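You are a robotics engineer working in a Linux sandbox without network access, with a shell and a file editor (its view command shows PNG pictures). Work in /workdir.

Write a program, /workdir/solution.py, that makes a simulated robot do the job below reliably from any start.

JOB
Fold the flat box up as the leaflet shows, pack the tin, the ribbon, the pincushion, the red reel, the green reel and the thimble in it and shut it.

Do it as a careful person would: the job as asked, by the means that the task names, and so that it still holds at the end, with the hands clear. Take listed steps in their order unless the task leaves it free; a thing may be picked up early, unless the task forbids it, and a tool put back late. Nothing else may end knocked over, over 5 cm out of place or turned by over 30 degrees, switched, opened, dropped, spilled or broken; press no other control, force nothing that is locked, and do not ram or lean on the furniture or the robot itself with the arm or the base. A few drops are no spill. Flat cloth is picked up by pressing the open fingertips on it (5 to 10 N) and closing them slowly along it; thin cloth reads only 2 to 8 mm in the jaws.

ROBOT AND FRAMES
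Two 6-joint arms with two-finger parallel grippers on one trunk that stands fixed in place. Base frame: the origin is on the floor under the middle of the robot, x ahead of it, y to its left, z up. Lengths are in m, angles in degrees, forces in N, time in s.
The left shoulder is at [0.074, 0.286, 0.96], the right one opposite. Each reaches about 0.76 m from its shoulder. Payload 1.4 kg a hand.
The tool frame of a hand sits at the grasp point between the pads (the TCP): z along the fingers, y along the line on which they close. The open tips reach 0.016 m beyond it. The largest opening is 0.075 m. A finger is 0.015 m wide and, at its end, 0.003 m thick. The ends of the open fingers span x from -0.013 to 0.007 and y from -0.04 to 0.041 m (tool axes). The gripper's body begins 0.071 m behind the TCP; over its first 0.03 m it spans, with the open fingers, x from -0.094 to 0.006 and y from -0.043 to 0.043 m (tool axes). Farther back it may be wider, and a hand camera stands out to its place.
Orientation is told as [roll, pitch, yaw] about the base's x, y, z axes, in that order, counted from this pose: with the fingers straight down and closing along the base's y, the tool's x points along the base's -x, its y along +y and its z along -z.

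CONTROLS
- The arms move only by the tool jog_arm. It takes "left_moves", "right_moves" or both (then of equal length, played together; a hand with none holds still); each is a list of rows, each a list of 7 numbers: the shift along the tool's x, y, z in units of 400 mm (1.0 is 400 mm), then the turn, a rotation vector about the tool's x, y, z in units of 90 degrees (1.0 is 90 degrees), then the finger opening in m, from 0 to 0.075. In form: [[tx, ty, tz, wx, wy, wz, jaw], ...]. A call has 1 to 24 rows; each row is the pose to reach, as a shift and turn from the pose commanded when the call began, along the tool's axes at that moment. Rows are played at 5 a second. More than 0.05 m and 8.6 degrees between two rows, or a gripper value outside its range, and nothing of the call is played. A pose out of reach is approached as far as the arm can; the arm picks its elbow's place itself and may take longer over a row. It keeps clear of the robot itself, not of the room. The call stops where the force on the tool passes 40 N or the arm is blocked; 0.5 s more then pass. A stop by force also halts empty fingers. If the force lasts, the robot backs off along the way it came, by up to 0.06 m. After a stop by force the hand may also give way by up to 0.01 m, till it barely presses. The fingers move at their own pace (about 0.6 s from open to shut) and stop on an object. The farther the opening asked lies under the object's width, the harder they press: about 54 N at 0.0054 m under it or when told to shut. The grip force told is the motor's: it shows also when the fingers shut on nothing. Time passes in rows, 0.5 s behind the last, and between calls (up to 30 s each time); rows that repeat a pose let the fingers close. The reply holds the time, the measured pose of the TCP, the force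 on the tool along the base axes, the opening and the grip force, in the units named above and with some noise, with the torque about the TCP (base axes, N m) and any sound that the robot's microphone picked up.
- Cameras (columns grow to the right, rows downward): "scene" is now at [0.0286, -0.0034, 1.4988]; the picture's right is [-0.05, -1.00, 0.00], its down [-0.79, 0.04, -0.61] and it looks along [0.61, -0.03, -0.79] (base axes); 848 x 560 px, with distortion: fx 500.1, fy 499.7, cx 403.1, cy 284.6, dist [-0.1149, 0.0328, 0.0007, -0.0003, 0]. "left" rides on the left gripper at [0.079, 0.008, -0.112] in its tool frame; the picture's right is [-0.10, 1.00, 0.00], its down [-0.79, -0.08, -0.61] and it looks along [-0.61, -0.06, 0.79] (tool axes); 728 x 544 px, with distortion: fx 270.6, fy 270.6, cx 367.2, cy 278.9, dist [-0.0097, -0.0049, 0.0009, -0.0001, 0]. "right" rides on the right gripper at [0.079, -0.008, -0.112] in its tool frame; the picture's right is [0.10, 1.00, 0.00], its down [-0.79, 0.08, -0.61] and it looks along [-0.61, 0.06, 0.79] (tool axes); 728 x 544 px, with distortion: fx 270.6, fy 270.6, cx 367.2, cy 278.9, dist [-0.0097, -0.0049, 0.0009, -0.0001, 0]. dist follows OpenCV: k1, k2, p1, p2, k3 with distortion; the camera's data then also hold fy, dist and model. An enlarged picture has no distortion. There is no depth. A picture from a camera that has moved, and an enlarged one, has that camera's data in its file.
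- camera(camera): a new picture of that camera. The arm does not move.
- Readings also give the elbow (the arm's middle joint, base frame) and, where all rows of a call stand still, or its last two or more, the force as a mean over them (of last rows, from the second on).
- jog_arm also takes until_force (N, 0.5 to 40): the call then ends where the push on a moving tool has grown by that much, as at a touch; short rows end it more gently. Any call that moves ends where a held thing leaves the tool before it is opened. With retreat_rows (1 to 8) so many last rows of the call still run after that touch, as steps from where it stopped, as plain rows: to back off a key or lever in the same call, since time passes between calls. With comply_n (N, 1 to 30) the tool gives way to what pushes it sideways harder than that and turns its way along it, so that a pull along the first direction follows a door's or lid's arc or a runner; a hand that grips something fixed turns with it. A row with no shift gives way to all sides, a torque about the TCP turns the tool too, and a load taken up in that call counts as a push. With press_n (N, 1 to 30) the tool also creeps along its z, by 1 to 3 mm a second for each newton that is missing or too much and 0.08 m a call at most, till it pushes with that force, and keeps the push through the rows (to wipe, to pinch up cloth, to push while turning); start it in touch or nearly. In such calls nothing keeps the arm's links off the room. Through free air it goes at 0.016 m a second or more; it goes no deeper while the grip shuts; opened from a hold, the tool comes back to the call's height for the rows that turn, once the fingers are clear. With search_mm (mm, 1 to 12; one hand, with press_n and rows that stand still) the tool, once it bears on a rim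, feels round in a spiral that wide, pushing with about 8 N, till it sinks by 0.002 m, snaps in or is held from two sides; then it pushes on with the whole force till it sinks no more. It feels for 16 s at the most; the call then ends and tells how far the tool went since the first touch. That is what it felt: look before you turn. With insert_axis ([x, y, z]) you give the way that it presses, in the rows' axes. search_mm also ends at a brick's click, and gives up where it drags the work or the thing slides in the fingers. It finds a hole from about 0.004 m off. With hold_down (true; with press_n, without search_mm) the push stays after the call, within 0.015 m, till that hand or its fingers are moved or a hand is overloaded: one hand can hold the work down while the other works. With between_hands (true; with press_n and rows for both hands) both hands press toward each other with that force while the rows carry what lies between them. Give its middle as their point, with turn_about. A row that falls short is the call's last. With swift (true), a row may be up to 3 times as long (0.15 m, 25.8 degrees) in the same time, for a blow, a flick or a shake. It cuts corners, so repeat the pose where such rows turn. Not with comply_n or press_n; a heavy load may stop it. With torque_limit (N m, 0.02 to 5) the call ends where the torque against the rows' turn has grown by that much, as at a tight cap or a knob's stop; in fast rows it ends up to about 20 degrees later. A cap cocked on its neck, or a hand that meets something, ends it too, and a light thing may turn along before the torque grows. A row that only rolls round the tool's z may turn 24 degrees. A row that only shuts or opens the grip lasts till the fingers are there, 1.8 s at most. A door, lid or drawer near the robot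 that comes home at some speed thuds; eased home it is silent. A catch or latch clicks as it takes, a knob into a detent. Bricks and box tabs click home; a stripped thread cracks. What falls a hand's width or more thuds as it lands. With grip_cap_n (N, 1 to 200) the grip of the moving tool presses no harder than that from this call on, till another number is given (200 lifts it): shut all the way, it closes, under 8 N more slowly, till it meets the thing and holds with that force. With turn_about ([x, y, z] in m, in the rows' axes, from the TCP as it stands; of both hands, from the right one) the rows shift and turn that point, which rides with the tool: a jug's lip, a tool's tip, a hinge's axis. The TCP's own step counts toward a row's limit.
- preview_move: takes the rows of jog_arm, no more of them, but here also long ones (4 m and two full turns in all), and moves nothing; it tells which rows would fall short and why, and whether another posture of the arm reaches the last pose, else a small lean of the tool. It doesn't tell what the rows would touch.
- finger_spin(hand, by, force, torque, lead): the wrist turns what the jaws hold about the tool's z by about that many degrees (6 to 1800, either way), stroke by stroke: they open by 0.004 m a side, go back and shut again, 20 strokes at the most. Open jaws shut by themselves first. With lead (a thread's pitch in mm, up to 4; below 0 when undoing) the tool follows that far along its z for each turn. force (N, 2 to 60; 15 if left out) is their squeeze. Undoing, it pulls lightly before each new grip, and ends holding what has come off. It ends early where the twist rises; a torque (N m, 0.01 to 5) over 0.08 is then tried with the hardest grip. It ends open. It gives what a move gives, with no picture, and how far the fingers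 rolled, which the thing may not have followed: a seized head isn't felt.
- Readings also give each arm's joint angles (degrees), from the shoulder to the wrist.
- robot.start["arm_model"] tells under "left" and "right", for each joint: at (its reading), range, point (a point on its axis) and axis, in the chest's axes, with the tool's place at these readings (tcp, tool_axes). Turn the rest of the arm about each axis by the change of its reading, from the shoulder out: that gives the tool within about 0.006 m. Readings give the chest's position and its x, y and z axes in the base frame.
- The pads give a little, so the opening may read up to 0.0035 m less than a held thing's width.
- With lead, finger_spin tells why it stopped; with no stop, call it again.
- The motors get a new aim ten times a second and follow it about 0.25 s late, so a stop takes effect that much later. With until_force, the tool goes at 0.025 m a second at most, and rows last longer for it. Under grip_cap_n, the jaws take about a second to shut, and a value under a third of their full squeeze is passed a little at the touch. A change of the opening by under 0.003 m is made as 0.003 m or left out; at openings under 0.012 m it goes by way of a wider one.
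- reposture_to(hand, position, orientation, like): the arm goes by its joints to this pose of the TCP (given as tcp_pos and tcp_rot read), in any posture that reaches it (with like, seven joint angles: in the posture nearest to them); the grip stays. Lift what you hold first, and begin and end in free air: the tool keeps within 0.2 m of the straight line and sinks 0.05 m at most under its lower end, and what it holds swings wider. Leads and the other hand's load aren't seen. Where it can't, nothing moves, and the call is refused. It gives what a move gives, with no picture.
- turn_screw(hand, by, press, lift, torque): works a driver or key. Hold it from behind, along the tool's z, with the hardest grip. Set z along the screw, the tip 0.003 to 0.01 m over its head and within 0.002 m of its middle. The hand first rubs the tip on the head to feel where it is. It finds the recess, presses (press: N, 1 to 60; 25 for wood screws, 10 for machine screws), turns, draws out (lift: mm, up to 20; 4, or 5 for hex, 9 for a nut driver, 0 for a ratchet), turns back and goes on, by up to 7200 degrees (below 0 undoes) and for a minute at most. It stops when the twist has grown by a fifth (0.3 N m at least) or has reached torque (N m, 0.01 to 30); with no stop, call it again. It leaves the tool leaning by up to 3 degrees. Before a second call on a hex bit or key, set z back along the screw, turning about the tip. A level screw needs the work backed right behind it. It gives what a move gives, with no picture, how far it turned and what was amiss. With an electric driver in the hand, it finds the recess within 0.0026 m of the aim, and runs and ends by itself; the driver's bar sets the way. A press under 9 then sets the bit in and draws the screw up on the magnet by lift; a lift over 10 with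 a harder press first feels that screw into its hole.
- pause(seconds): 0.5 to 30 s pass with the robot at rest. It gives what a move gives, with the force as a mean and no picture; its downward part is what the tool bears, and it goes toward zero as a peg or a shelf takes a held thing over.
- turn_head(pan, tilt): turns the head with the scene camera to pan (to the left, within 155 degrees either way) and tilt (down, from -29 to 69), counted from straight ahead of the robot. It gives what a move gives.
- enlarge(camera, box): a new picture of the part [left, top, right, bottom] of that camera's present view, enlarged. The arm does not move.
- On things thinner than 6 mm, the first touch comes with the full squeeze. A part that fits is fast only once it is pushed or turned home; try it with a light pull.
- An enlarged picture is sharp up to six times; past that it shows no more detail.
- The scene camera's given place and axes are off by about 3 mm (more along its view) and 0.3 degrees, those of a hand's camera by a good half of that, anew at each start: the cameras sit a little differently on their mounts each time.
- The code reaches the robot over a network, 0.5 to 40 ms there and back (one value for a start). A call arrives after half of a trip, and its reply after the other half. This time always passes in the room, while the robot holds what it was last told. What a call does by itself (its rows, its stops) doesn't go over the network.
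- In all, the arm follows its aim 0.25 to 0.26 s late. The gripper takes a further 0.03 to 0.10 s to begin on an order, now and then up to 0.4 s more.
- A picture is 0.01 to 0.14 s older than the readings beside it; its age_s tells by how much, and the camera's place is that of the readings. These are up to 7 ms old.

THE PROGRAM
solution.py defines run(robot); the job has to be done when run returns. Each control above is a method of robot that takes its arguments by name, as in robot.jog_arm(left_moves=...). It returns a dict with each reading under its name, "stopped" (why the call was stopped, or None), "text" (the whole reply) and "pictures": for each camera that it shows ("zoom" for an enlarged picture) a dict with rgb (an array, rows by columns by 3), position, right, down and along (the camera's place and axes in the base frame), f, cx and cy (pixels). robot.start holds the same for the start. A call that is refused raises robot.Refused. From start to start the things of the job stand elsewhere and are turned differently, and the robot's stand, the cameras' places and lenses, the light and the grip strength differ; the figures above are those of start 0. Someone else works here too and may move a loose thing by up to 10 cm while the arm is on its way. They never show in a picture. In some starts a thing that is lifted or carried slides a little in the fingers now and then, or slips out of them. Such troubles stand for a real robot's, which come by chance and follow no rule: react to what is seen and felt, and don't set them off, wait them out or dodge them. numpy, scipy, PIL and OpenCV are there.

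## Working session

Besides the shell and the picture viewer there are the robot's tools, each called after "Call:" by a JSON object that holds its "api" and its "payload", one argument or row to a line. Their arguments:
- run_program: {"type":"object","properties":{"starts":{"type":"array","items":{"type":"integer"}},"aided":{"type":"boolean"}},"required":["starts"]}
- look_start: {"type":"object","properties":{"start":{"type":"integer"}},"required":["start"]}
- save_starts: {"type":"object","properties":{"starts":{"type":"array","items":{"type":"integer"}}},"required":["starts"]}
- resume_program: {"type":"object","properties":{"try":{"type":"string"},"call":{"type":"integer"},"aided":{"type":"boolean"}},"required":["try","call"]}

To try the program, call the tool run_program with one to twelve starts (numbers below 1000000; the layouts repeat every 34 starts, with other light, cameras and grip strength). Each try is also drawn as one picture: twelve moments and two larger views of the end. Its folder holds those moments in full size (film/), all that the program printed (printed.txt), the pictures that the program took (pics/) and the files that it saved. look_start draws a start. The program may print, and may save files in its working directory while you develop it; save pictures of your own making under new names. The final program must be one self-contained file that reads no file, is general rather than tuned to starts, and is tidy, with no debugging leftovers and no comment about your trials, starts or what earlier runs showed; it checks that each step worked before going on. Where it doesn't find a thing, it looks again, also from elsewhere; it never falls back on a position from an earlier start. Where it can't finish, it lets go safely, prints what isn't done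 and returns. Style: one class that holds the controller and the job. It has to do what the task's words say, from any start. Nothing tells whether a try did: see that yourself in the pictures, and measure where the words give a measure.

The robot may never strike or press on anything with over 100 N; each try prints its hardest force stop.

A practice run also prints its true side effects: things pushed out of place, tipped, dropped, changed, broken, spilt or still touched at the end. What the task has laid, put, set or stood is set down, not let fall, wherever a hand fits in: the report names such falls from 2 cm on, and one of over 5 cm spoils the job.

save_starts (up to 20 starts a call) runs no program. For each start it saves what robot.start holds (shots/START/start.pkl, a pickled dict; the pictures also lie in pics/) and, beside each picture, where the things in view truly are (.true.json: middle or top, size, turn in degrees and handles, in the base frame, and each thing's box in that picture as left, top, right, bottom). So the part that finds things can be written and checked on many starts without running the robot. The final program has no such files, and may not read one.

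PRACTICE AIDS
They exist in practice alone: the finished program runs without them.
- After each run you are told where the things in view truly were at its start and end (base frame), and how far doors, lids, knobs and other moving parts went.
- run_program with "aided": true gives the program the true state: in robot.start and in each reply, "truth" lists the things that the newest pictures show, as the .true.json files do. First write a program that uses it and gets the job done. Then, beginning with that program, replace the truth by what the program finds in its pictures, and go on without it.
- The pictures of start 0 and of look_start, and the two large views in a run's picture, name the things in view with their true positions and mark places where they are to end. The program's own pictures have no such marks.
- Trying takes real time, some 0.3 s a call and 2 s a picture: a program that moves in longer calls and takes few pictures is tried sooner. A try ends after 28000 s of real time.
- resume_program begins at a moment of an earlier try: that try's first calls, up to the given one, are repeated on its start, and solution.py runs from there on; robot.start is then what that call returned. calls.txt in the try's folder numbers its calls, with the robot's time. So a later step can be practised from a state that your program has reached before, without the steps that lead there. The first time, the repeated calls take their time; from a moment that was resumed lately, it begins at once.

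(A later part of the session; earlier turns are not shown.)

```bash
cd /workdir && cat p4_job.py
```

```text
    # ---------------------------------------------------------------- trying and checking

    def let_go(self):
        """Frees both hands from whatever they touch, backing out along the fingers."""
        for hand in HANDS:
            try:
                self.unload(hand)
                if hand == RIGHT and self.held:
                    self.put_back()
                if self.jaw[hand] < self.width(hand) - 1:
                    self.grip(hand, self.width(hand) + 16)
                if self.aim(hand)[2, 3] < 100:
                    self.move(hand, key(self.aim(hand) @ shift(z=-45)))
            except Failed as trouble:
                print(f'letting go: {trouble}')

    def inspect(self, ranges=None):
        """Steps back with both hands and surveys the box."""
        for hand in HANDS:
            self.unload(hand)
        middle = shift(*np.clip(self.box[:3, 3], (350, 60, 0), (460, 240, 999)))
        for hand in HANDS:
            self.look_from(hand, middle @ WATCH[hand])
        self.survey(HANDS, ranges or {})

    def succeeds(self, task, step, *arguments):
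        """Runs a step; if it fails, says why and frees the hands."""
        try:
            step(*arguments)
            return True
        except Failed as trouble:
            print(f'{task}: {trouble}')
            if isinstance(trouble, Slipped):
                self.held = None
            self.let_go()
            return False

    def attempt(self, task, done, action, check, tries=5):
        """Repeats an action, which is told the number of the try, until the check shows the task done."""
        for count in range(tries):
            if done():
                return
            self.succeeds(task, action, count)
            if not any(self.succeeds(task, check) for _ in range(3)):
                raise Failed(f'{task} could not be checked')
        if not done():
            raise Failed(f'{task} did not work')

    def get_bearings(self):
        """Finds the blank and the table, and from views of the blank how far the arms are off their readings."""
        for hand in HANDS:
            self.relax(hand)
        self.call('turn_head', pan=6, tilt=60)
        for hand in HANDS:
            self.park(hand)
        for _ in range(3):
            self.overview = self.look(SCENE)
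            self.search(self.overview, 270, np.arange(-180, 180, 4))
            self.survey((), {})
            views = []
            for hand in HANDS:
                for target in GAUGE[hand]:
                    self.look_from(hand, target)
                    views.append(self.look(hand))
                self.park(hand)
            if self.conflicts(self.look(SCENE)) < 6:
                for index, view in enumerate(views):
                    self.fit([view], (48, 36, 24, 14, 8, 4, 4)[2 * bool(index % len(GAUGE[LEFT])):])
                self.measure_table()
                return self.choose_places()
        raise Failed('the blank does not lie still')

    def choose_places(self):
        """Where the box is to lie: its x for work on its far and near sides and for the rest, and its y for
        work on the tray and on the lid."""
        self.middle = max(390, self.edge + 95)
        self.far = min(self.middle, self.leaflet - 185, max(400, self.edge + 70))
        self.near = max(self.middle, self.edge + 122)
        self.tray_y, self.lid_y = np.array([226, 100]) - (self.middle - 390) * np.array([0.6, 1])

    # ---------------------------------------------------------------- handling card

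    def hold(self, x, y, force, heading, least, roll):
        """Presses the card on the table with the shut right fingers, which point toward the heading."""
        for lean in range(least, 56, 5):
            target = slanted((x, y, CARD), heading, lean, roll)
            target = shift(z=bulge(target[:3, :3], -Z)) @ target
            if self.reaches(RIGHT, shift(*level(heading) * 15) @ target):
                break
        self.descend(RIGHT, shift(z=14) @ target, 0)
        self.settle(RIGHT, 3)
        self.move(RIGHT, key(target, rows=3), key(target, force=-Z * force, rows=4))

    def pinch(self, hand, target, jaw=50, thick=CARD):
        """Takes a standing panel by its faces from above."""
        self.descend(hand, target, jaw, 85)
        self.settle(hand, 2.5)
        width = self.grip(hand, 0)
        if not thick - 2.5 < width < thick + 3.5:
            raise Failed(f'the {hand} hand holds {width:.1f} mm instead of the card')

    def release(self, hand, jaw=30):
        """Lets go of a standing panel."""
        self.unload(hand)
        self.grip(hand, jaw)
        self.rise(hand, 45)

    def lift_edge(self, crease, out, width, push, lean, camera=Y):
        """Raises a panel from the table: one left finger presses on its edge and takes it up by friction."""
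        def at(angle, inward, down=0, clear=ZERO, rows=1):
            along, normal = swung(out, angle)
            tip = crease + (Z - normal) * CARD / 2 + along * width - Z * ramp(angle, 28, 0, 48, 8, 72, 16)
            force = normal * ramp(angle, 0, 0, 10, 2.5, 30, 2) - out * inward - Z * down
            return one_finger(tip + clear, out, lean, 50, force, 0, rows, camera)
        self.descend(LEFT, *at(0, 0, clear=8 * out + 12 * Z)[:2])
        self.settle(LEFT)
        pressing = self.load[RIGHT][2] * Z
        self.move(RIGHT, key(self.aim(RIGHT), force=pressing + push / 3 * out, rows=2), rest=0)
        self.move(LEFT, at(0, 0, 10, 5 * out, 4), at(0, 0, 5, 5 * out), at(0, 6.5, 5, rows=4), at(0, 6.5, 12, rows=3))
        self.move(LEFT, at(0, push, rows=3), *[at(angle, push * ramp(angle, 44, 1, 66, 0.4))
                                               for angle in (3, 7, 12, 18, 24, 30, 36, 42, 48, 54, 60, 66)])
        self.show('lift')  # DEV
        self.move(LEFT, at(50, 0, clear=10 * out + 5 * Z, rows=5))

    def tip_up(self, hand, holder, sign, degrees):
        """Tips what the hand has pinched over one side of the base, where the holder keeps a panel flat."""
        arc = [key(turn(Y, sign * angle, sign * SIDE * X) @ self.aim(hand)) for angle in np.linspace(0, degrees, 10)]
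        self.move(hand, *arc, rest=12)
        self.show('tipped', hand)  # DEV
        self.move(hand, *arc[:-4:-1], rest=0)
        self.move(holder, key(self.aim(holder), rows=3), key(self.over(shift(x=20 * sign) @ self.aim(holder), 25)), rest=0)
        self.move(hand, *arc[-4::-1], rest=2)
        self.release(hand)

    def overfold(self, crease, out, width, last, hard=0, tilt=25, camera=Y):
        """Pushes a partly raised panel far past upright, so that it springs back to about upright.
        The force follows what the crease asks for; hard is added near the end."""
        def at(angle, force=0, clear=ZERO):
            along, normal = swung(out, angle)
            depth = ramp(angle, 15, 11, 35, 17, 60, 20, 90, 17, 120, 14) * (Z if angle < 90 else along)
            tip = crease + (Z - normal) * CARD / 2 + along * width - depth + Z * 7 * sin(tilt)
            push = normal * force * ramp(angle, 15, 0.3, 70, 1) - out * (force > 0) * ramp(angle, 40, 4, 70, 0)
            return one_finger(tip + clear, out, ramp(angle, 70, 7, 110, 0), ramp(angle, 84, 50, 120, 30), push, tilt, 1, camera)
        self.descend(LEFT, *at(15, 0, 10 * out + 6 * Z)[:2])
        self.settle(LEFT, 2.5)
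        force, angle = 2.7, min(95, last - 15)
        self.move(LEFT, at(15, 0, 4 * out), at(15), *[at(a, force) for a in np.linspace(15, angle, 17)])
        steps = ((112, 0.4), (128, 0.4), (142, 0.4 + hard / 2)) if last > 142 else ()
        for goal, more in (*steps, (last, 0.5 + hard / 2), (last, 0), (last, 0)):
            normal = swung(out, angle)[1]
            lag = (self.aim(LEFT) - self.where(LEFT))[:3, 3] @ normal
            force = np.clip(force + more + 0.7 * lag / self.compliance(LEFT, normal), 1, 16)
            self.move(LEFT, *[at(a, force) for a in np.linspace(angle, goal, 4)[1:]], rest=2)
            angle = goal
        self.call('pause', seconds=2)
        self.show('over')  # DEV
        self.unload(LEFT)
        self.move(LEFT, *[at(a) for a in np.linspace(last, last * 0.6 - 18, 7)])

    def raise_panel(self, name, start, finish, last, least, wanted):
        """Starts a crease and folds it until it rests at the least angle or more."""
        def action(count):
            nonlocal last, pushed
            if self.angles[name] < 9:
                return start(count)
            if pushed and self.angles[name] > least - 22:
                last = min(170, last + (wanted - self.angles[name]) / 0.9)
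            finish(last)
            pushed = True
        pushed = False
        self.attempt(f'folding the {name}', lambda: self.angles[name] >= least, action,
                     lambda: self.inspect({name: (0, 125), **{ear: (-54, 10) for ear in carried(name)[1:]}}), 9)

    # ---------------------------------------------------------------- moving the box

    def assume(self, place):
        """Takes the box to have arrived at this pose."""
        self.belief[PLACE] = *place[:2, 3], self.box[2, 3], np.degrees(np.arctan2(place[1, 0], place[0, 0]))
        self.adopt(self.belief)

    def press_points(self, motions):
        """Where on the flat card the hands can press all through these motions; only the left one if need be."""
        flat = {name: frame for name, frame in self.panels().items() if frame[2, 2] > cos(5)}
        points = apply(self.box, grid(np.array([0, 50, CARD]), 240, 10).reshape(-1, 3))
        slid = apply(inverse(motions[len(motions) * 3 // 4]) @ motions[-1], points)
        above = self.box[:3, 3] + 1e5 * Z
        points = points[np.all([covered(flat, above, where + 14 * level(heading) - above)
                                for where in (points, slid) for heading in range(0, 360, 60)], axis=0)]
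        paths = np.array([apply(motion, points) for motion in motions])
        margins = [np.minimum(paths[..., 0] - max(310, self.edge + 20),
                              reach - np.linalg.norm((paths - self.chain[hand]['points'][0])[..., :2], axis=2)).min(0)
                   for hand, reach in ((LEFT, 520), (RIGHT, 600))]
        apart = (paths[:, :, None, 1] - paths[:, None, :, 1]).min(0) - 190
        both = np.minimum(np.minimum.outer(*margins), apart / 3)
        if both.max() > 0:
            return points[list(np.unravel_index(both.argmax(), both.shape))]
        middle = np.linalg.norm(points - apply(self.box, 50 * Y), axis=1)
        return points[[(np.minimum(margins[0], 0) * 9 - middle).argmax()]]

    def drag(self, goal, stroke):
        """Presses on the flat blank and slides it toward the goal. The card follows the fingers only in part."""
        start, end = self.box @ shift(y=50), goal @ shift(y=50)
        end = blend(start, end, 1 / stages(start, end, stroke, 0.3 * stroke))
        for reached in [blend(start, end, share) for share in (1, 0.7, 0.45)] + [pose(end[:3, 3], start[:3, :3])]:
            count = max(4, stages(start, reached, 9, 3))
            motions = [blend(start, reached, share) @ inverse(start) for share in np.linspace(0, 1.25, count + 1)]
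            points = self.press_points(motions)
            if len(points) == 2:
                break
        plans = {}
        for hand, point, heading in zip(HANDS, points, (-45, 55)):
            path = apply(inverse(self.box), [apply(motion, point) for motion in motions])
            heading, lean = heading - self.belief[PLACE][3], 28
            while lean < 50 and not self.reaches(hand, *[slanted(tip, heading, lean) for tip in path[[0, count // 2, -1]]]):
                lean, heading = lean + 3, heading + 5 * (hand == RIGHT)
            first = slanted(bulge(slanted(ZERO, 0, lean)[:3, :3], -Z) * Z, heading, lean)
            self.travel(hand, shift(*path[0] + 14 * Z) @ first, 0)
            self.settle(hand, 3)
            self.move(hand, key(shift(*path[0]) @ first, rows=3), key(shift(*path[0]) @ first, force=-9 * Z, rows=3))
            pulls = np.diff(path, axis=0)
            plans[hand] = self.plan(hand, [key(shift(*tip) @ first, force=4 * pull / max(1, np.linalg.norm(pull)) - 9 * Z)
                                           for tip, pull in zip(path[1:], pulls)], 48)
        self.play({hand: rows + rows[-1:] * 2 for hand, rows in plans.items()})
        self.show('dragged', None)  # DEV
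        self.assume(reached @ shift(y=-50))

    def side_grip(self):
        """The pose that holds the far side wall."""
        return slanted(SIDE * X + swung(X, self.angles['far side'])[0] * 30 + 20 * Y, -90, 28)

    def carry(self, hand, goal):
        """Takes the pinched box to the goal, just clear of the table."""
        grip, motion = self.aim(hand), inverse(self.box) @ goal
        self.move(hand, key(shift(z=4) @ grip), key(shift(z=4) @ motion @ grip), key(motion @ grip))
        self.assume(goal)
        self.release(hand)

    def bring(self, x, y, slack=1):
        """Brings the box to this place, square to the robot."""
        goal = shift(x, y, self.box[2, 3])

        def action(count):
            if self.angles['far side'] < 60:
                self.drag(goal, (175, 175, 90)[count % 3])
            elif self.angles['front'] < 60:
                self.pinch(LEFT, self.side_grip())
                self.carry(LEFT, goal)
            else:
                grips = [slanted((-15, -63, 28), 0, lean) for lean in (15, 22, 30, 38)]
                reached = [grip for grip in grips if self.reaches(RIGHT, shift(z=20) @ grip, inverse(self.box) @ goal @ grip)]
                self.pinch(RIGHT, (reached or grips[-1:])[0], 40, 9.8)
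                self.carry(RIGHT, goal)

        def done():
            return np.all(np.abs(self.belief[PLACE] - (x, y, TABLE, 0)) / slack < (14, 17, 99, 6))
        self.attempt('placing the box', done, action, self.inspect, 9)

    # ---------------------------------------------------------------- the side walls and their ears

    def fold_side(self, sign):
        def hold():
            self.hold(*((-30, -45, 21, 88, 40, -70) if sign > 0 else (22, -45, 22, 92, 45, 50)))

        def start(count):
            self.bring(x, self.tray_y)
            if sign < 0 and count % 3 < 2:
                self.hold(-113, -35, 16, 92, 45, 58)
                self.pinch(LEFT, self.side_grip())
                self.tip_up(LEFT, RIGHT, sign, 47 + 2 * count)
            else:
                hold()
                along, lean = LIFTS[count % len(LIFTS)]
                self.lift_edge(np.array([sign * SIDE, along, 0]), sign * X, WALL, 7.5 + sign, lean)

        def finish(last):
            self.bring(x, self.tray_y)
            hold()
            self.overfold(np.array([sign * SIDE, 28, 0]), sign * X, WALL, last, hard=5)
        name, x = ('far side', self.far) if sign > 0 else ('near side', self.near)
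        self.raise_panel(name, start, finish, 149 + sign, 78, 90)

    def fold_ear(self, across, lengthwise, last=157):
        """Takes an ear from above and turns it until it lies almost against its side wall."""
        side = 'far' if across > 0 else 'near'
        name = side + (' back ear' if lengthwise > 0 else ' front ear')
        hinge, axis = np.array([across * SIDE, lengthwise * EAR, 0]), across * lengthwise * Z
        grip = tool(hinge + lengthwise * 45 * Y + 32 * Z, -Z, lengthwise * across * Y)

        def turned(angle, twist=0):
            return key(turn(axis, angle, hinge) @ grip, moment=axis * twist)

        def action(count):
            self.bring(self.middle, self.tray_y)
            self.hold(10, -165, 17, 75, 51, 85)
            first = max(4, self.angles[name])
            tip = apply(folded(self.angles)[name], hinge + (across * 32, lengthwise * 45, CARD / 2))
            self.pinch(LEFT, pose(np.r_[tip[:2], 32], turned(first)[0][:3, :3]), 60)
            self.move(LEFT, *[turned(angle, 50 + 1.4 * angle) for angle in np.linspace(first + 4, last - 16, 18)], pace=32)
            self.correct(LEFT)
            self.move(LEFT, *[turned(angle, 50 + 1.4 * angle) for angle in (last - 10, last - 5, last)], rest=12)
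            self.show('ear')  # DEV
            held = self.width(LEFT) > 0.5
            self.unload(LEFT)
            self.move(LEFT, *[turned(angle) for angle in np.linspace(last, 88, 10)], pace=32)
            self.release(LEFT, 26)
            if held:
                self.expect({name: 88}, 5)

        def done():
            return self.angles[name] > 70
        self.attempt(f'folding the {name}', done, action, lambda: self.inspect({} if done() else {name: (-45, 100)}))

    # ---------------------------------------------------------------- the front wall

    def roll_front(self):
        """The left hand lifts the box by an ear to let the right one under the front wall, and then holds it down.
        The right fingers raise the wall, roll the inner wall over and end astride both."""
        def at(y, z, lean, jaw, forward=0, upward=0, rows=1):
            hand = turn(X, lean) @ turn(Y, ramp(lean, 0, -28, 30, 0)) @ tool(ZERO, -Z, -X)
            tip, force = np.array([-45, y, z]), forward * Y + upward * Z
            middle = tip - hand[:3, 1] * jaw / 2
            return key(shift(*middle) @ hand, jaw, force, np.cross(tip - middle, force), rows)
        ear = np.array([-48, EAR, 20])
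        grip = slanted(ear, 0, 6)
        self.pinch(LEFT, grip, 44)
        self.travel(RIGHT, at(-200, 12, 47, 0)[0], 0)
        self.move(LEFT, key(shift(z=22) @ turn(X, -5, ear) @ grip, rows=5))
        self.move(RIGHT, at(-150, 12, 47, 0), at(-146, 46, 47, 0))
        self.move(LEFT, key(grip, rows=5), key(grip, force=-23 * Z - 3 * Y, rows=5))
        self.track(RIGHT, [at(-136, 54, 47, 0, 1, 2), at(-123, 63, 47, 0, 2, 2), at(-108, 74, 45, 10, 2, 1.5),
                           at(-91, 84, 42, 25, 3, 1), at(-74, 91, 38, 45, 3)], 5)
        self.show('up', RIGHT)  # DEV
        self.track(RIGHT, [at(-58, 96, 36, 58, 5, -1), at(-42, 92, 35, 64, 5, -2)], 2)
        self.settle(RIGHT, 9)
        self.track(RIGHT, [at(-30, 81, 35, 64, 3, -4), at(-25, 66, 35, 64, 2, -5)], 2)
        self.show('over', RIGHT)  # DEV
        if (self.aim(RIGHT) - self.where(RIGHT))[1, 3] > 15:
            raise Failed('the inner wall did not roll over')
        self.release(LEFT)
        self.move(LEFT, key(shift(x=40, y=140, z=110) @ self.aim(LEFT)), slack=30)
        for steps in ([at(-26, 52, 20, 62, 1, -6), at(-25, 40, 12, 56, 0, -6)], [at(-27, 28, 5, 50, 0, -5)],
                      [at(-34, 19, 0, 50, 0, -3)], [at(-37, 19, 0, 50, rows=2)]):
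            with suppress(Slipped):     # the closing fingers touch the card and lose it again
                self.track(RIGHT, steps, 2)
        self.show('down', RIGHT)  # DEV
        self.unload(RIGHT)
        self.grip(RIGHT, 0)
        self.expect({'front': 90, 'top': 75, 'inner': 105}, 3)

    def latch_front(self):
        """The squeeze of the two walls has brought the tabs into their slots; a push on top sends them home."""
        self.show('squeezed', RIGHT)  # DEV
        if not 6 < self.width(RIGHT) < 13:
            raise Failed(f'the rolled wall is {self.width(RIGHT):.0f} mm thick')
        self.grip(RIGHT, 0, 8)
        self.release(RIGHT, 30)
        self.park(RIGHT)
        for y, force in ((-60, 18), (-56, 26), (-63, 28)):
            if any('click' in sound for sound in self.sounds):
                break
            top = slanted((0, y, 57), -90, 0)
            self.descend(LEFT, shift(z=12) @ top, 0)
            self.settle(LEFT, 2)
            self.move(LEFT, key(top, rows=3), key(top, force=-force * Z, rows=6), rest=3)
            self.show('pressed')  # DEV
            self.unload(LEFT)
        self.latched = any('click' in sound for sound in self.sounds)
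        if self.latched:
            self.expect({'top': 87, 'inner': 93}, 2)

    def fold_front(self):
        def action(count):
            self.bring(self.middle, self.tray_y)
            self.sounds.clear()
            if self.angles['front'] > 80:
                self.descend(RIGHT, slanted((-25, -60, 22), 0, 38), 44, 85)
                self.grip(RIGHT, 0)
            else:
                self.roll_front()
            self.latch_front()

        def check():
            self.inspect({} if self.latched else {'front': (0, 100), 'top': (0, 100), 'inner': (0, 110)})
        self.attempt('folding the front wall', lambda: self.latched, action, check, 4)

    # ---------------------------------------------------------------- the lid

    def fold_wing(self, sign):
        def start(count):
            self.bring(max(x, self.middle), self.lid_y)
            spot = slanted((sign * 108, 195, CARD), -90, 0)
            self.descend(LEFT, shift(z=12) @ spot, 0)
            self.settle(LEFT, 3)
            self.pinch(RIGHT, slanted((-35, -63, 33), 0, 50) if sign > 0 else slanted((15, -63, 26), 0, 15), 40, 9.8)
            self.move(LEFT, key(spot, rows=3), key(spot, force=-14 * Z, rows=4))
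            self.tip_up(RIGHT, LEFT, sign, 43.5 - 3.5 * sign + 2 * min(count, 2))

        def finish(last):
            self.bring(x, self.lid_y)
            self.hold(*((-40, 160, 21, ramp(x, 350, 86, 390, 73), 46, -30) if sign > 0 else (26, 137, 22, 62, 40, 60)))
            self.overfold(np.array([sign * WING, 203, 0]), sign * X, 45.6, last)
        name, x = ('far wing', self.far) if sign > 0 else ('near wing', self.near)
        self.raise_panel(name, start, finish, 157, 90, 98)

    def fold_flap(self):
        def hold():
            self.bring(self.middle, self.lid_y)
            self.hold(-33, 155, 23, 70, 46, -30)

        def start(count):
            hold()
            along, lean = LIFTS[count % len(LIFTS)]
            self.lift_edge(np.array([along, FLAP, 0]), Y, 44.6, 8, lean, -X)

        def finish(last):
            hold()
            self.overfold(np.array([8, FLAP, 0]), Y, 44.6, last, 0, 0, -X)
        self.raise_panel('flap', start, finish, 121, 56, 66)

    def fold_back(self):
        """The right hand tips the tray to let the left one under the lid, and then holds it down."""
        def action(count):
            self.bring(self.middle, self.lid_y)
            grip = slanted((-10, -63, 22), 0, 15)
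            self.pinch(RIGHT, grip, 44, 9.8)
            self.travel(LEFT, nudge(300, 22, 47)[0], 0)
            self.settle(LEFT, 3)
            self.move(RIGHT, key(turn(X, 12, -68 * Y) @ grip, rows=5))
            self.move(LEFT, nudge(218, 24, 47), nudge(212, 50, 47))
            self.move(RIGHT, key(grip, rows=4), key(grip, force=-12 * Z, moment=-250 * X, rows=3))
            arc = []
            for angle in range(22, 93, 5):
                along, normal = swung(Y, angle)
                tip = BACK * Y + along * ramp(angle, 16, 153, 45, 150, 72, 100, 90, 46) - normal * 4
                arc.append(nudge(tip[1], tip[2], 47, normal * ramp(angle, 20, 1, 72, 2.5, 90, 6)))
            self.move(LEFT, *arc)
            self.call('pause', seconds=15)
            self.show('back', RIGHT)  # DEV
            self.move(LEFT, nudge(100, 60, 47), nudge(140, 80, 47), nudge(215, 80, 47), nudge(290, 110, 47))
            self.release(RIGHT, 40)
            self.expect({'back': 50}, 10)
        self.attempt('folding the back wall', lambda: self.angles['back'] > 27, action,
                     lambda: self.inspect({'back': (0, 80)}), 4)

    def tuck_lid(self, tuck):
        """One left finger brings the lid over and the other backs the box up. The right fingers first hold
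        the front wall down, then bend the flap in."""
        hinge, jaw, rest = np.array([0, BACK, WALL + 1]), 73, self.angles['flap']

        def on_lid(angle, force=2.2, backing=0, clear=0):
            along, normal = swung(Y, angle)
            upper = hinge + along * ramp(angle, 90, 72, 130, 60, 150, 58, 169, 52) - normal * (2.5 + clear)
            lean = min(49, np.degrees(np.arccos(np.clip((BACK + 3.5 + clear - upper[1]) / jaw, 0, 1))))
            half = (Y * cos(lean) - Z * sin(lean)) * jaw / 2
            return key(shift(*upper + half - 12 * X) @ nudge(0, 0, lean)[0], jaw, normal * force - Y * backing,
                       np.cross(half, -normal * force - Y * backing))

        def on_flap(angle, bend, clear=0):
            along, normal = swung(Y, angle + bend)
            tip = hinge + swung(Y, angle)[0] * (FLAP - LID) + along * 30 - normal * (3.5 + clear)
            return key(shift(*tip + 10 * X) @ nudge(0, 0, -48)[0], 0, normal * max(0, bend - rest) * 0.11)

        def both(path):
            self.together([on_lid(angle, ramp(bend, 66, 2.2, 86, 1.2, 106, 2.6), 0.085 * (bend - rest)) for angle, bend in path],
                          [on_flap(angle, bend) for angle, bend in path])
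        self.descend(RIGHT, nudge(-58, 70, -50)[0], 0)
        self.settle(RIGHT)
        self.move(RIGHT, nudge(-58, 57, -50, rows=2), nudge(-58, 57, -50, -10 * Z + 2 * Y, rows=4))
        self.travel(LEFT, shift(y=165, z=-48) @ on_lid(72)[0], jaw, 170)
        self.move(LEFT, key(shift(y=62, z=-42) @ on_lid(72)[0]), *[on_lid(angle) for angle in np.linspace(72, 141, 13)])
        self.move(RIGHT, nudge(-64, 66, -50, rows=4), nudge(-108, 90, -50), nudge(-98, 135, -48), on_flap(141, rest, 18))
        self.settle(RIGHT, 2.5)
        self.show('half', RIGHT)  # DEV
        self.move(RIGHT, on_flap(141, rest, 8))
        both(np.linspace((141, rest), (146, 82), 8))
        both(np.linspace((146, 82), (153, tuck), 8))
        self.show('bent', RIGHT)  # DEV
        both(np.linspace((153, tuck), (167, tuck), 10))
        self.show('in', RIGHT)  # DEV
        self.together([on_lid(168, 3.5)[:3] + (5,)], [nudge(-78, 66, -48, rows=5)])
        self.move(RIGHT, nudge(-105, 105, -48, x=10))
        self.show('let go', RIGHT)  # DEV
        self.move(RIGHT, nudge(-47, 100, -48, x=10))
        self.settle(RIGHT, 2.5)
        self.move(RIGHT, nudge(-46, 80, -48, -2 * Z, 3, 10), nudge(-48, 55, -48, -7 * Z, 6, 10), rest=15)
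        self.show('pressed', RIGHT)  # DEV
        self.move(LEFT, key(shift(y=12, z=8) @ self.aim(LEFT), rows=4), key(shift(y=70, z=80) @ self.aim(LEFT)))
        self.unload(RIGHT)
        self.move(RIGHT, key(shift(z=15) @ self.aim(RIGHT), rows=4), key(shift(y=-60, z=60) @ self.aim(RIGHT)))
        self.expect({'back': 90, 'lid': 90, 'flap': 90}, 5)

    def shut(self):
        def action(count):
            self.bring(self.middle, self.lid_y)
            self.tuck_lid(95 + 5 * count)
        self.attempt('shutting the lid', lambda: self.angles['back'] + self.angles['lid'] > 174, action,
                     lambda: self.inspect({'lid': (0, 100), 'back': (30, 100), 'flap': (30, 110)}), 4)
```

```bash
cd /workdir && cat p5_pack.py; cat dev.py mk.py fin.py
```

```text
    # ---------------------------------------------------------------- the things

    def find_things(self):
        """Looks for the things not yet packed from the head, and for those it misses also from the right hand."""
        self.park(RIGHT)
        view, middle = self.close_up((190, -330, TABLE), (830, 200, TABLE + 30)), np.array([510, -70, TABLE])
        found = {name: self.spot(view, name, middle, 330) for name in THINGS if name not in self.packed}
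        for lookout in LOOKOUTS:
            if all(place is not None for place in found.values()):
                break
            self.look_from(RIGHT, lookout)
            view = self.look(RIGHT)
            found = {name: self.spot(view, name, middle + 70 * Y, 420) if place is None else place
                     for name, place in found.items()}
        self.places = {name: place for name, place in found.items() if place is not None}

    def others(self, name):
        """All things but this one, each with its place in the base frame."""
        places = {**self.places, **{other: apply(self.box, place) for other, place in self.packed.items()}}
        return [(THINGS[other], place) for other, place in places.items() if other != name]

    def in_tray(self, point):
        return np.all(np.abs(apply(inverse(self.box), point)[:2]) < (SIDE - 5, BACK - 8))

    def clearance(self, target, jaw, name):
        """How far the right hand at this pose of the base frame stays from the box, the table, the trunk,
        the leaflet and all things but the named one."""
        balls = hand_balls(jaw)
        centres, radii = apply(target, balls[:, :3]), balls[:, 3]
        card = np.vstack([apply(frame, SLABS[other][0]) for other, frame in self.panels().items()])
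        gaps = [np.linalg.norm(centres[:, None] - card, axis=2).min(1), np.where(balls[:, 2] < -30, centres[:, 2] - TABLE, 99)]
        gaps.append(np.linalg.norm(np.maximum(centres[:, ::2] - TRUNK, 0), axis=1) - 22 * (balls[:, 0] <= 0))
        feet = centres - np.outer(centres[:, 2] - TABLE, (0.25, 0, 1))
        gaps.append(np.linalg.norm(feet[:, None] - self.easel, axis=2).min(1, initial=99) - 10 * (balls[:, 2] < -60))
        for item, place in self.others(name):
            x, y, z = (centres - place).T
            gaps.append(np.hypot(np.maximum(np.hypot(x, y) - item.radius, 0), np.maximum(z - item.height, 0)))
        return (np.min(gaps, axis=0) - radii).min()

    def approach(self, name, place, slants):
        """How the right hand best gets round the thing at this place: its pose (base frame), opening and slant."""
        item, options = THINGS[name], []
        away = (place - self.chain[RIGHT]['points'][0])[:2]
        radial = np.degrees(np.arctan2(away[1], away[0]))
        for lean, short in slants:
            tip = place + Z * max(item.grasp, ramp(lean, 45, 0, 50, 8, 55, 17, 58, 26))
            for heading in radial + np.arange(-120, 121, 10) if tip[2] - place[2] < item.height - 2 else ():
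                target = slanted(tip - short * level(heading), heading, lean)
                poses = [target, off_trunk(shift(z=50) @ target), *[off_trunk(target @ shift(z=z)) for z in (-50, -25)]]
                if all(self.posture(RIGHT, frame)[1] < 3 for frame in poses[:2]):
                    for jaw in (min(OPEN, 2 * item.radius + 30), 2 * item.radius + 16):
                        room = min(self.clearance(frame, jaw, name) for frame in poses)
                        cost = 2 * short + abs(heading - radial) / 40 + abs(lean - 30) / 4 - jaw / 5
                        options.append((min(room, 10) + min(room, 3) * 3 - cost, SimpleNamespace(
                            pose=target, jaw=jaw, slant=(lean, 0), ahead=level(heading), short=short, room=room)))
        if not options:
            raise Failed(f'the {name} is out of reach')
        return max(options, key=lambda option: option[0])[1]

    def side_error(self, name, way):
        """How far beside its place the thing stands, as seen from the hand that is about to take it."""
        view, place = self.look(RIGHT), self.places[name]
        seen = self.spot(view, name, place, 130)
        if seen is None:
            return ZERO
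        eye = self.eye(view)[0][:3, 3]
        error = (eye + (seen - eye) * ((place - eye) @ way.ahead) / ((seen - eye) @ way.ahead) - place) * (1, 1, 0)
        if np.linalg.norm(error) > 16 or way.slant[0] <= 40 and abs((seen - place) @ way.ahead) > 26:
            raise Failed(f'the {name} has been moved')
        return error

    def pick(self, name, count):
        """Takes the thing up; tells the fingers' slant and their height on it."""
        if name not in self.places:
            raise Failed(f'the {name} is not to be seen')
        place, item = self.places[name], THINGS[name]
        way = self.approach(name, place, SLANTS)
        self.travel(RIGHT, self.over(inverse(self.box) @ way.pose @ shift(z=-50), 0), way.jaw, 80)
        beyond = ramp(way.slant[0], 20, 1, 40, 4, 50, 12) + (0, 0, 7, -6)[count % 4]     # leaning fingers hold behind their tips
        error = self.side_error(name, way) + way.ahead * beyond
        for short in range(-way.short, 40):
            target = inverse(self.box) @ shift(*error - short * way.ahead) @ way.pose
            if self.reaches(RIGHT, target):
                break
        self.move(RIGHT, *[key(self.over(target @ shift(z=z), 0), rows=2) for z in (-50, -25)], key(target, rows=4), rest=4)
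        self.settle(RIGHT, 4)
        width = self.grip(RIGHT, 0, 18)
        self.show('picked', RIGHT)  # DEV
        if not (2 * item.radius - 5 - max(0, way.short + short - beyond / 2) if count < 3 else item.radius) < width < 2 * item.radius + 6:
            raise Failed(f'the fingers hold {width:.0f} mm instead of the {name}')
        grip = self.where(RIGHT)
        self.held = name, self.box @ grip
        self.rise(RIGHT, 68 if self.in_tray(place) else 40)
        return way.slant, grip[2, 3]

    def set_down(self, name, target):
        """Lowers the held thing to the pose, lets go and backs out."""
        self.move(RIGHT, key(shift(z=6) @ target, rows=5), key(target, force=-2.5 * Z, rows=4), rest=3)
        self.show('set', RIGHT)  # DEV
        width = self.width(RIGHT)
        if width < THINGS[name].radius:
            raise Slipped(f'the {name} has slipped')
        self.held = None
        self.move(RIGHT, key(target, rows=2))
        self.grip(RIGHT, width + 8)
        self.move(RIGHT, key(self.over(self.aim(RIGHT) @ shift(z=-25), 8)))
        self.rise(RIGHT, 40)

    def put_back(self):
        """Returns a thing that is still held to where it was taken."""
        (name, origin), self.held = self.held, None
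        if self.grip(RIGHT, 0, 18) > THINGS[name].radius:
            self.travel(RIGHT, shift(z=35) @ inverse(self.box) @ origin, height=75)
            self.set_down(name, inverse(self.box) @ origin)

    def free_place(self, name, cells, near, enough):
        """Of these points of the base frame, the one nearest to near that is far enough from the other things."""
        if not len(cells):
            raise Failed(f'there is no room for the {name}')
        gaps = np.min([np.linalg.norm((cells - place)[:, :2], axis=1) - item.radius - THINGS[name].radius
                       for item, place in self.others(name)] + [np.full(len(cells), enough)], axis=0)
        return np.r_[cells[(gaps * 12 - np.linalg.norm(cells - near, axis=1)).argmax(), :2], self.box[2, 3]]

    def shift_thing(self, name, slant, height, allowed):
        """Sets the held thing down at a free place of the table where the right hand works with ease."""
        cells = self.cells[self.room > 45]
        distance = np.linalg.norm((cells - self.chain[RIGHT]['points'][0])[:, :2], axis=1)
        place = self.free_place(name, cells[(cells[:, 0] > 300) & (distance < ramp(slant[0], 0, 450, 30, 590)) & allowed(cells)], self.places[name], 50)
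        target = inverse(self.box) @ self.approach(name, place, [slant]).pose
        target[2, 3] = height
        self.travel(RIGHT, shift(z=40) @ target, height=0)
        self.set_down(name, target)

    def clear_of_work(self, points, margin=0):
        """Whether things at these points are out of the way of the blank and of the hands that fold it."""
        x, y = points[..., 0], points[..., 1]
        goal = shift(self.far, self.tray_y, self.box[2, 3])
        card = np.vstack([apply(blend(self.box, goal, share), SLABS[name][0][::8]) for name in PANELS for share in (0, 0.3, 0.6, 1)])
        beside = y + margin < np.where((x > self.far - 190 - margin) & (x < self.near + 170 + margin), self.lid_y - 146, 0)
        return beside & (np.linalg.norm(points[..., None, :] - card, axis=-1).min(-1) > 42 + margin)

    def make_room(self):
        def in_the_way():
            return [name for name, place in self.places.items() if not self.clear_of_work(place)]

        def action(count):
            name = min(in_the_way(), key=lambda name: self.places[name][0])
            tries[name] += 1
            self.shift_thing(name, *self.pick(name, tries[name]), lambda points: self.clear_of_work(points, 18))
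        tries = dict.fromkeys(THINGS, -1)
        self.find_things()
        self.attempt('making room', lambda: not in_the_way(), action, self.find_things, 12)

    def slot(self, name):
        """The thing's place in the box, or the nearest one that the others leave free."""
        item, cells = THINGS[name], grid(ZERO, 60, 2).reshape(-1, 3)
        cells = cells[np.all(np.abs(cells[:, :2] - (0, 4)) <= np.subtract((66, 50), item.radius), axis=1)]
        return apply(inverse(self.box), self.free_place(name, apply(self.box, cells), apply(self.box, item.slot), 5))

    def stow(self, name, count):
        """Puts the thing in its slot; one that the hand only just reaches is first brought nearer."""
        slot, fallen = self.slot(name), name in self.places and self.in_tray(self.places[name])
        if fallen and (count > 3 or self.approach(name, self.places[name], SLANTS).room < -4):
            self.packed[name] = apply(inverse(self.box), self.places[name])
            return
        slant, height = self.pick(name, count)
        target = slanted(slot + Z * (height + CARD * (not fallen)), THINGS[name].heading, slant[0] if fallen else min(slant[0], 30))
        if fallen:
            self.travel(RIGHT, shift(z=36) @ target, height=height + 68)
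        elif slant in SLANTS[:2]:
            self.travel(RIGHT, shift(y=-150 - slot[1], z=38) @ target, height=0)
            self.glance(RIGHT)
            self.crossed.add(name)
            self.move(RIGHT, *[key(shift(y=y, z=z) @ target) for y, z in ((-120 - slot[1], 68), (0, 66), (0, 36))], rest=3)
        else:
            return self.shift_thing(name, slant, height, lambda points: points[:, 1] < self.lid_y - 150)
        self.settle(RIGHT, 3)
        self.set_down(name, target)
        self.packed[name] = slot

    def pack(self):
        def action(count):
            self.bring(self.middle, self.lid_y, 2.5)
            self.stow(name, count)

        def check():
            self.park(RIGHT)
            self.survey((), {})
            self.find_things()
            for fallen in self.crossed - set(self.places) - set(self.packed):
                self.packed[fallen] = THINGS[fallen].slot
        self.bring(self.middle, self.lid_y)
        self.park(LEFT)
        check()
        for name in THINGS:
            self.attempt(f'packing the {name}', lambda: name in self.packed, action, check, 8)

    # ---------------------------------------------------------------- the job

    def steps(self):
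        ears = [(across, lengthwise) for lengthwise in (1, -1) for across in (-1, 1)]
        return [('finding the blank', self.get_bearings), ('making room', self.make_room),
                ('placing the blank', lambda: self.bring(self.far, self.tray_y)),
                ('the far side', lambda: self.fold_side(1)), ('the near side', lambda: self.fold_side(-1)),
                ('the ears', lambda: [self.fold_ear(*ear) for ear in ears]), ('the front wall', self.fold_front),
                ('the far wing', lambda: self.fold_wing(1)), ('the near wing', lambda: self.fold_wing(-1)),
                ('the flap', self.fold_flap), ('the back wall', self.fold_back),
                ('packing', self.pack), ('shutting', self.shut)]

    def work(self):
        """Does the steps in their order, and ends with both hands clear whatever came of them."""
        steps = self.steps()
        try:
            while steps:
                steps[0][1]()
                del steps[0]
        except Failed as trouble:
            print(f'{trouble}. Not done: {", ".join(name for name, _ in steps)}.')
            self.let_go()
        for hand in HANDS:
            try:
                self.park(hand, 170)
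            except Failed as trouble:
                print(f'parking: {trouble}')
        if not steps:
            print('The box is folded, packed and shut.')


def run(robot):
    BoxPacker(robot).work()


import pickle, base64, time, zlib, builtins, traceback, copy
np.set_printoptions(precision=1, suppress=True, linewidth=200, legacy='1.25')
TRACE=[];OUT=[]
def say(*a): OUT.append(' '.join(map(str,a)))
def print(*a): say('!!',*[str(x)[:160] for x in a])
NAMES={'right side':'far side','left side':'near side','back wall':'back','front wall':'front','wall top':'top','inner wall':'inner','lid':'lid','lid flap':'flap','right lid wing':'far wing','left lid wing':'near wing'}
NAMES.update({f'{a} {e} ear':f'{b} {e} ear' for a,b in(('right','far'),('left','near')) for e in('back','front')})
def short(n): return ''.join(w[0] for w in n.split()) if ' ' in n else n[:3]
def conv(b,S):
    if len(b)==len(DOUBT): return b.copy(),S.copy()
    i=np.r_[18:30,0:18,42:len(DOUBT)];B=np.zeros(len(DOUBT));B[i]=b;C=np.eye(len(DOUBT))*1e-4;C[np.ix_(i,i)]=S;return B,C
class Dev(BoxPacker):
    def __init__(s, robot):
        s.log=[];s.ckpt={};s.count=0;s.truth={};s.tally=[]
        if SAVED:
            s.__dict__.update(pickle.loads(zlib.decompress(base64.b64decode(SAVED))));s.robot=robot;s.state.update(robot.start);s.tally=[]
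            b,s.spread=conv(s.belief,s.spread);s.adopt(b)
        else:
            BoxPacker.__init__(s, robot)
    def call(s, name, **k):
        t0=s.state['clock'];r=BoxPacker.call(s, name, **k);s.count+=1
        if name=='jog_arm' and not r.get('stopped') and 0<s.state['clock']-t0<len(k.get('left_moves') or k['right_moves'])*.2+.3: OUT.append('   SHORT %d %s'%(s.count,r['text'][:700].replace('\n',' | ')))
        if r.get('heard'): say('   heard',r['heard'],s.count)
        if r.get('stopped'): say('   stopped',r['stopped'],s.count)
        if name in('jog_arm','pause') and 'left' in s.goal and 'right' in s.goal:
            TRACE.append('%d %s '%(s.count,name[0])+' '.join(s.hand(h)+' q'+str(np.degrees(s.joints(h)).round().astype(int)).replace('  ',' ') for h in HANDS if h+'_moves' in k)+(' STOP' if r['stopped'] else ''))
        if r.get('pictures') and name in('camera','enlarge'):
            s.truth.update({t['name'].replace('flat box ',''):dict(t,count=s.count) for t in r.get('truth') or []})
            s.log.append(dict(pic={a:b for a,b in list(r['pictures'].values())[0].items() if a!='rgb'},cam=k['camera'],truth=r.get('truth'),count=s.count,belief=s.belief.copy(),spread=s.spread.copy(),tints=dict(s.tints),state={a:b for a,b in s.state.items() if a not in('pictures','truth','text','arm_model')}))
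        return r
    def restate(s,h):
        if 'left' in s.goal and 'right' in s.goal: say('   restate',s.hand(h))
        BoxPacker.restate(s,h)
    def mark(s, name):
        d={k:v for k,v in s.__dict__.items() if k not in('robot','log','ckpt')};d['state']={a:b for a,b in s.state.items() if a not in('pictures','truth','text')};d['sounds']=[]
        if 'overview' in d: o=d['overview']=copy.copy(s.overview);o.tint=o.evidence=o.contrast=o.debug=None;o.rgb=0*o.rgb
        s.ckpt[name]=(s.count,zlib.compress(pickle.dumps(d)));say('#',name,s.count,'t%.0f'%s.state['clock']);s.step=name
    def true(s,since): return {NAMES[n]:t['now'] for n,t in s.truth.items() if 'now' in t and t['count']>since}
    def off(s,since):
        t=s.truth.get('flat box')
        return np.r_[apply(inverse(s.box),np.multiply(t['centre'],1000)),(t['yaw']-s.belief[PLACE][3]+180)%360-180,t['tilt']] if t and t['count']>since else None
    def hand(s,h):
        return '%s(%.0f,%.0f,%.1f) e(%.0f,%.0f,%.0f) w%.1f f(%.0f,%.0f,%.0f)'%(h[0],*s.where(h)[:3,3],*(s.where(h)-s.aim(h))[:3,3],s.width(h),*s.state[h+'_contact_force'])
    def show(s, tag, cam=LEFT):
        n=s.count
        if cam and SHOW: s.call('camera',camera=cam)
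        o=s.off(n);say('  ',s.count,tag,*[s.hand(h) for h in([cam] if cam else HANDS)],*['%s=%.0f'%(short(k),v) for k,v in s.true(n).items() if abs(v-s.angles[k])>4],'' if o is None else 'box(%.0f,%.0f,%.0f y%.0f t%.0f)'%tuple(o))
    def survey(s,hands,ranges):
        n=s.count;v=BoxPacker.survey(s,hands,ranges);s.log[-1]['survey']=(len(v),ranges);T=s.true(n);o=s.off(n)
        bad=[k for k in T if abs(T[k]-s.angles[k])>12]
        say(' ',s.count,'S (%.0f,%.0f,%.1f)'%tuple(s.belief[PLACE][[0,1,3]]),'' if o is None else 'off(%.0f,%.0f,%.0f y%.1f)'%tuple(o[:4]),*['%s=%.0f/%.0f%s'%(short(k),a,T.get(k,np.nan),'??'*(k in bad)) for k,a in s.angles.items() if k in ranges or abs(a-T.get(k,a))>4],'c',[s.conflicts(x) for x in v])
        if bad: s.tally.append('?'+','.join(map(short,bad)))
        if HELP:
            for k in bad: s.expect({k:T[k]},3)
        return v
    def glance(s,hand):
        n=s.count;b=s.belief[PLACE].copy();w=s.where(hand)[:3,3];BoxPacker.glance(s,hand);o=s.off(n);s.log[-1]['glance']=1
        say(' ',s.count,'g',hand[0],s.where(hand)[:3,3]-w,'' if o is None else 'off(%.0f,%.0f,%.0f y%.1f)'%tuple(o[:4]))
    def find_things(s):
        n=s.count;BoxPacker.find_things(s)
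        say(' ',s.count,'things',*['%s%s'%(k[:3],None if k not in s.places else s.places[k][:2].round().astype(int) if k not in s.truth else (s.places[k]-np.multiply(s.truth[k]['centre'],1000))[:2].round().astype(int)) for k in THINGS if k not in s.packed],*['in:%s%s'%(k[:3],(turn(Z,-s.truth['flat box']['yaw'])[:3,:3]@np.subtract(s.truth[k]['centre'],s.truth['flat box']['centre'])*1000).round().astype(int)) for k in list(s.packed)[-1:] if k in s.truth and 'flat box' in s.truth])
    def approach(s,name,place,slants):
        w=BoxPacker.approach(s,name,place,slants);say('   way',name,place[:2].round(),w.slant,w.short,'jaw',w.jaw,'room %.0f'%w.room,'head %.0f'%np.degrees(np.arctan2(w.ahead[1],w.ahead[0])));return w
    def spot(s,view,name,centre,reach):
        p=BoxPacker.spot(s,view,name,centre,reach)
        if reach==130: say('   seen',None if p is None else (p-centre)[:2])
        return p
    def attempt(s,task,done,action,check,tries=5):
        def act(c):
            say(' >',task,c,s.count)
            if c>(task.startswith('plac') or task.endswith(('side','wing','flap'))): s.tally.append(short(task.split(' the ')[-1])+str(c))
            if c>=MOST+4*task.startswith(('plac','mak')): raise KeyboardInterrupt(task)
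            action(c)
        BoxPacker.attempt(s,task,done,act,check,tries)
    def get_bearings(s):
        BoxPacker.get_bearings(s);say('  edge %.0f leaflet %.0f far %.0f near %.0f'%(s.edge,s.leaflet,s.far,s.near),s.belief[12:30],s.off(0))
KEYS='bear room place far near ears front fw nw flap back pack shut'.split()
def run(robot):
    d=Dev(robot);t=time.time();end='done'
    try:
        go=START is None
        for name,step in (STEPS(d) if STEPS else zip(KEYS,[b for a,b in d.steps()])):
            go=go or name==START
            if go:
                d.mark(name)
                if name==STOP: break
                step()
        else: d.mark('end');[d.park(h,170) for h in HANDS];d.call('pause',seconds=30);d.show('late',SCENE and RIGHT)
    except (Failed,KeyboardInterrupt) as e: end='FAILED '+str(e)[:120];say(end)
    except Exception: end=traceback.format_exc()[-700:];say(end)
    finally:
        open('dev.txt','w').write('\n'.join(OUT)+'\n');pickle.dump(TRACE,open('trace.pkl','wb'));pickle.dump(d.log,open('log.pkl','wb'));pickle.dump(d.ckpt,open('ckpt.pkl','wb'))
    builtins.print(d.step,end,*d.tally,'|',sum(o.startswith('!!') for o in OUT),'troubles, %d calls %.0f s'%(d.count,time.time()-t))
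STEPS=None
# mk.py [run[:start] step [startstep]] [stop=name] [exp=file] [help=0] [show=0] [most=n]: builds solution.py; with run+step it embeds that checkpoint
import sys,glob,pickle,base64
a=[x for x in sys.argv[1:] if '=' not in x];o=dict(x.split('=') for x in sys.argv[1:] if '=' in x);saved=start=None
if a:
    r,_,n=a[0].partition(':');d=sorted(glob.glob(f'runs/{int(r):03d}_start{n or "*"}'))[0]
    n,b=pickle.load(open(d+'/ckpt.pkl','rb'))[a[1]];saved=base64.b64encode(b).decode();start=a[2] if len(a)>2 else a[1];print('resume',d[5:],n)
src=''.join(open(f).read() for f in('p1_head.py','p1b_pic.py','p2_arm.py','p3_see.py','p4_job.py','p5_pack.py','dev.py')+((o['exp']+'.py',) if 'exp' in o else ()))
open('solution.py','w').write(src+f'\nSAVED={saved!r}\nSTART={start!r}\nSTOP={o.get("stop")!r}\nHELP={o.get("help",1)}\nSHOW={o.get("show",1)}\nMOST={o.get("most",99)}\n')
# builds the final solution.py
src=''.join(open(f).read() for f in('p1_head.py','p1b_pic.py','p2_arm.py','p3_see.py','p4_job.py','p5_pack.py'))
src=''.join(l for l in src.splitlines(True) if not l.rstrip().endswith('# DEV'))
import re
src=re.sub(r'\n{4,}','\n\n\n',src)
open('solution.py','w').write(src);compile(src,'s','exec');print(len(src.splitlines()),'lines')
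```

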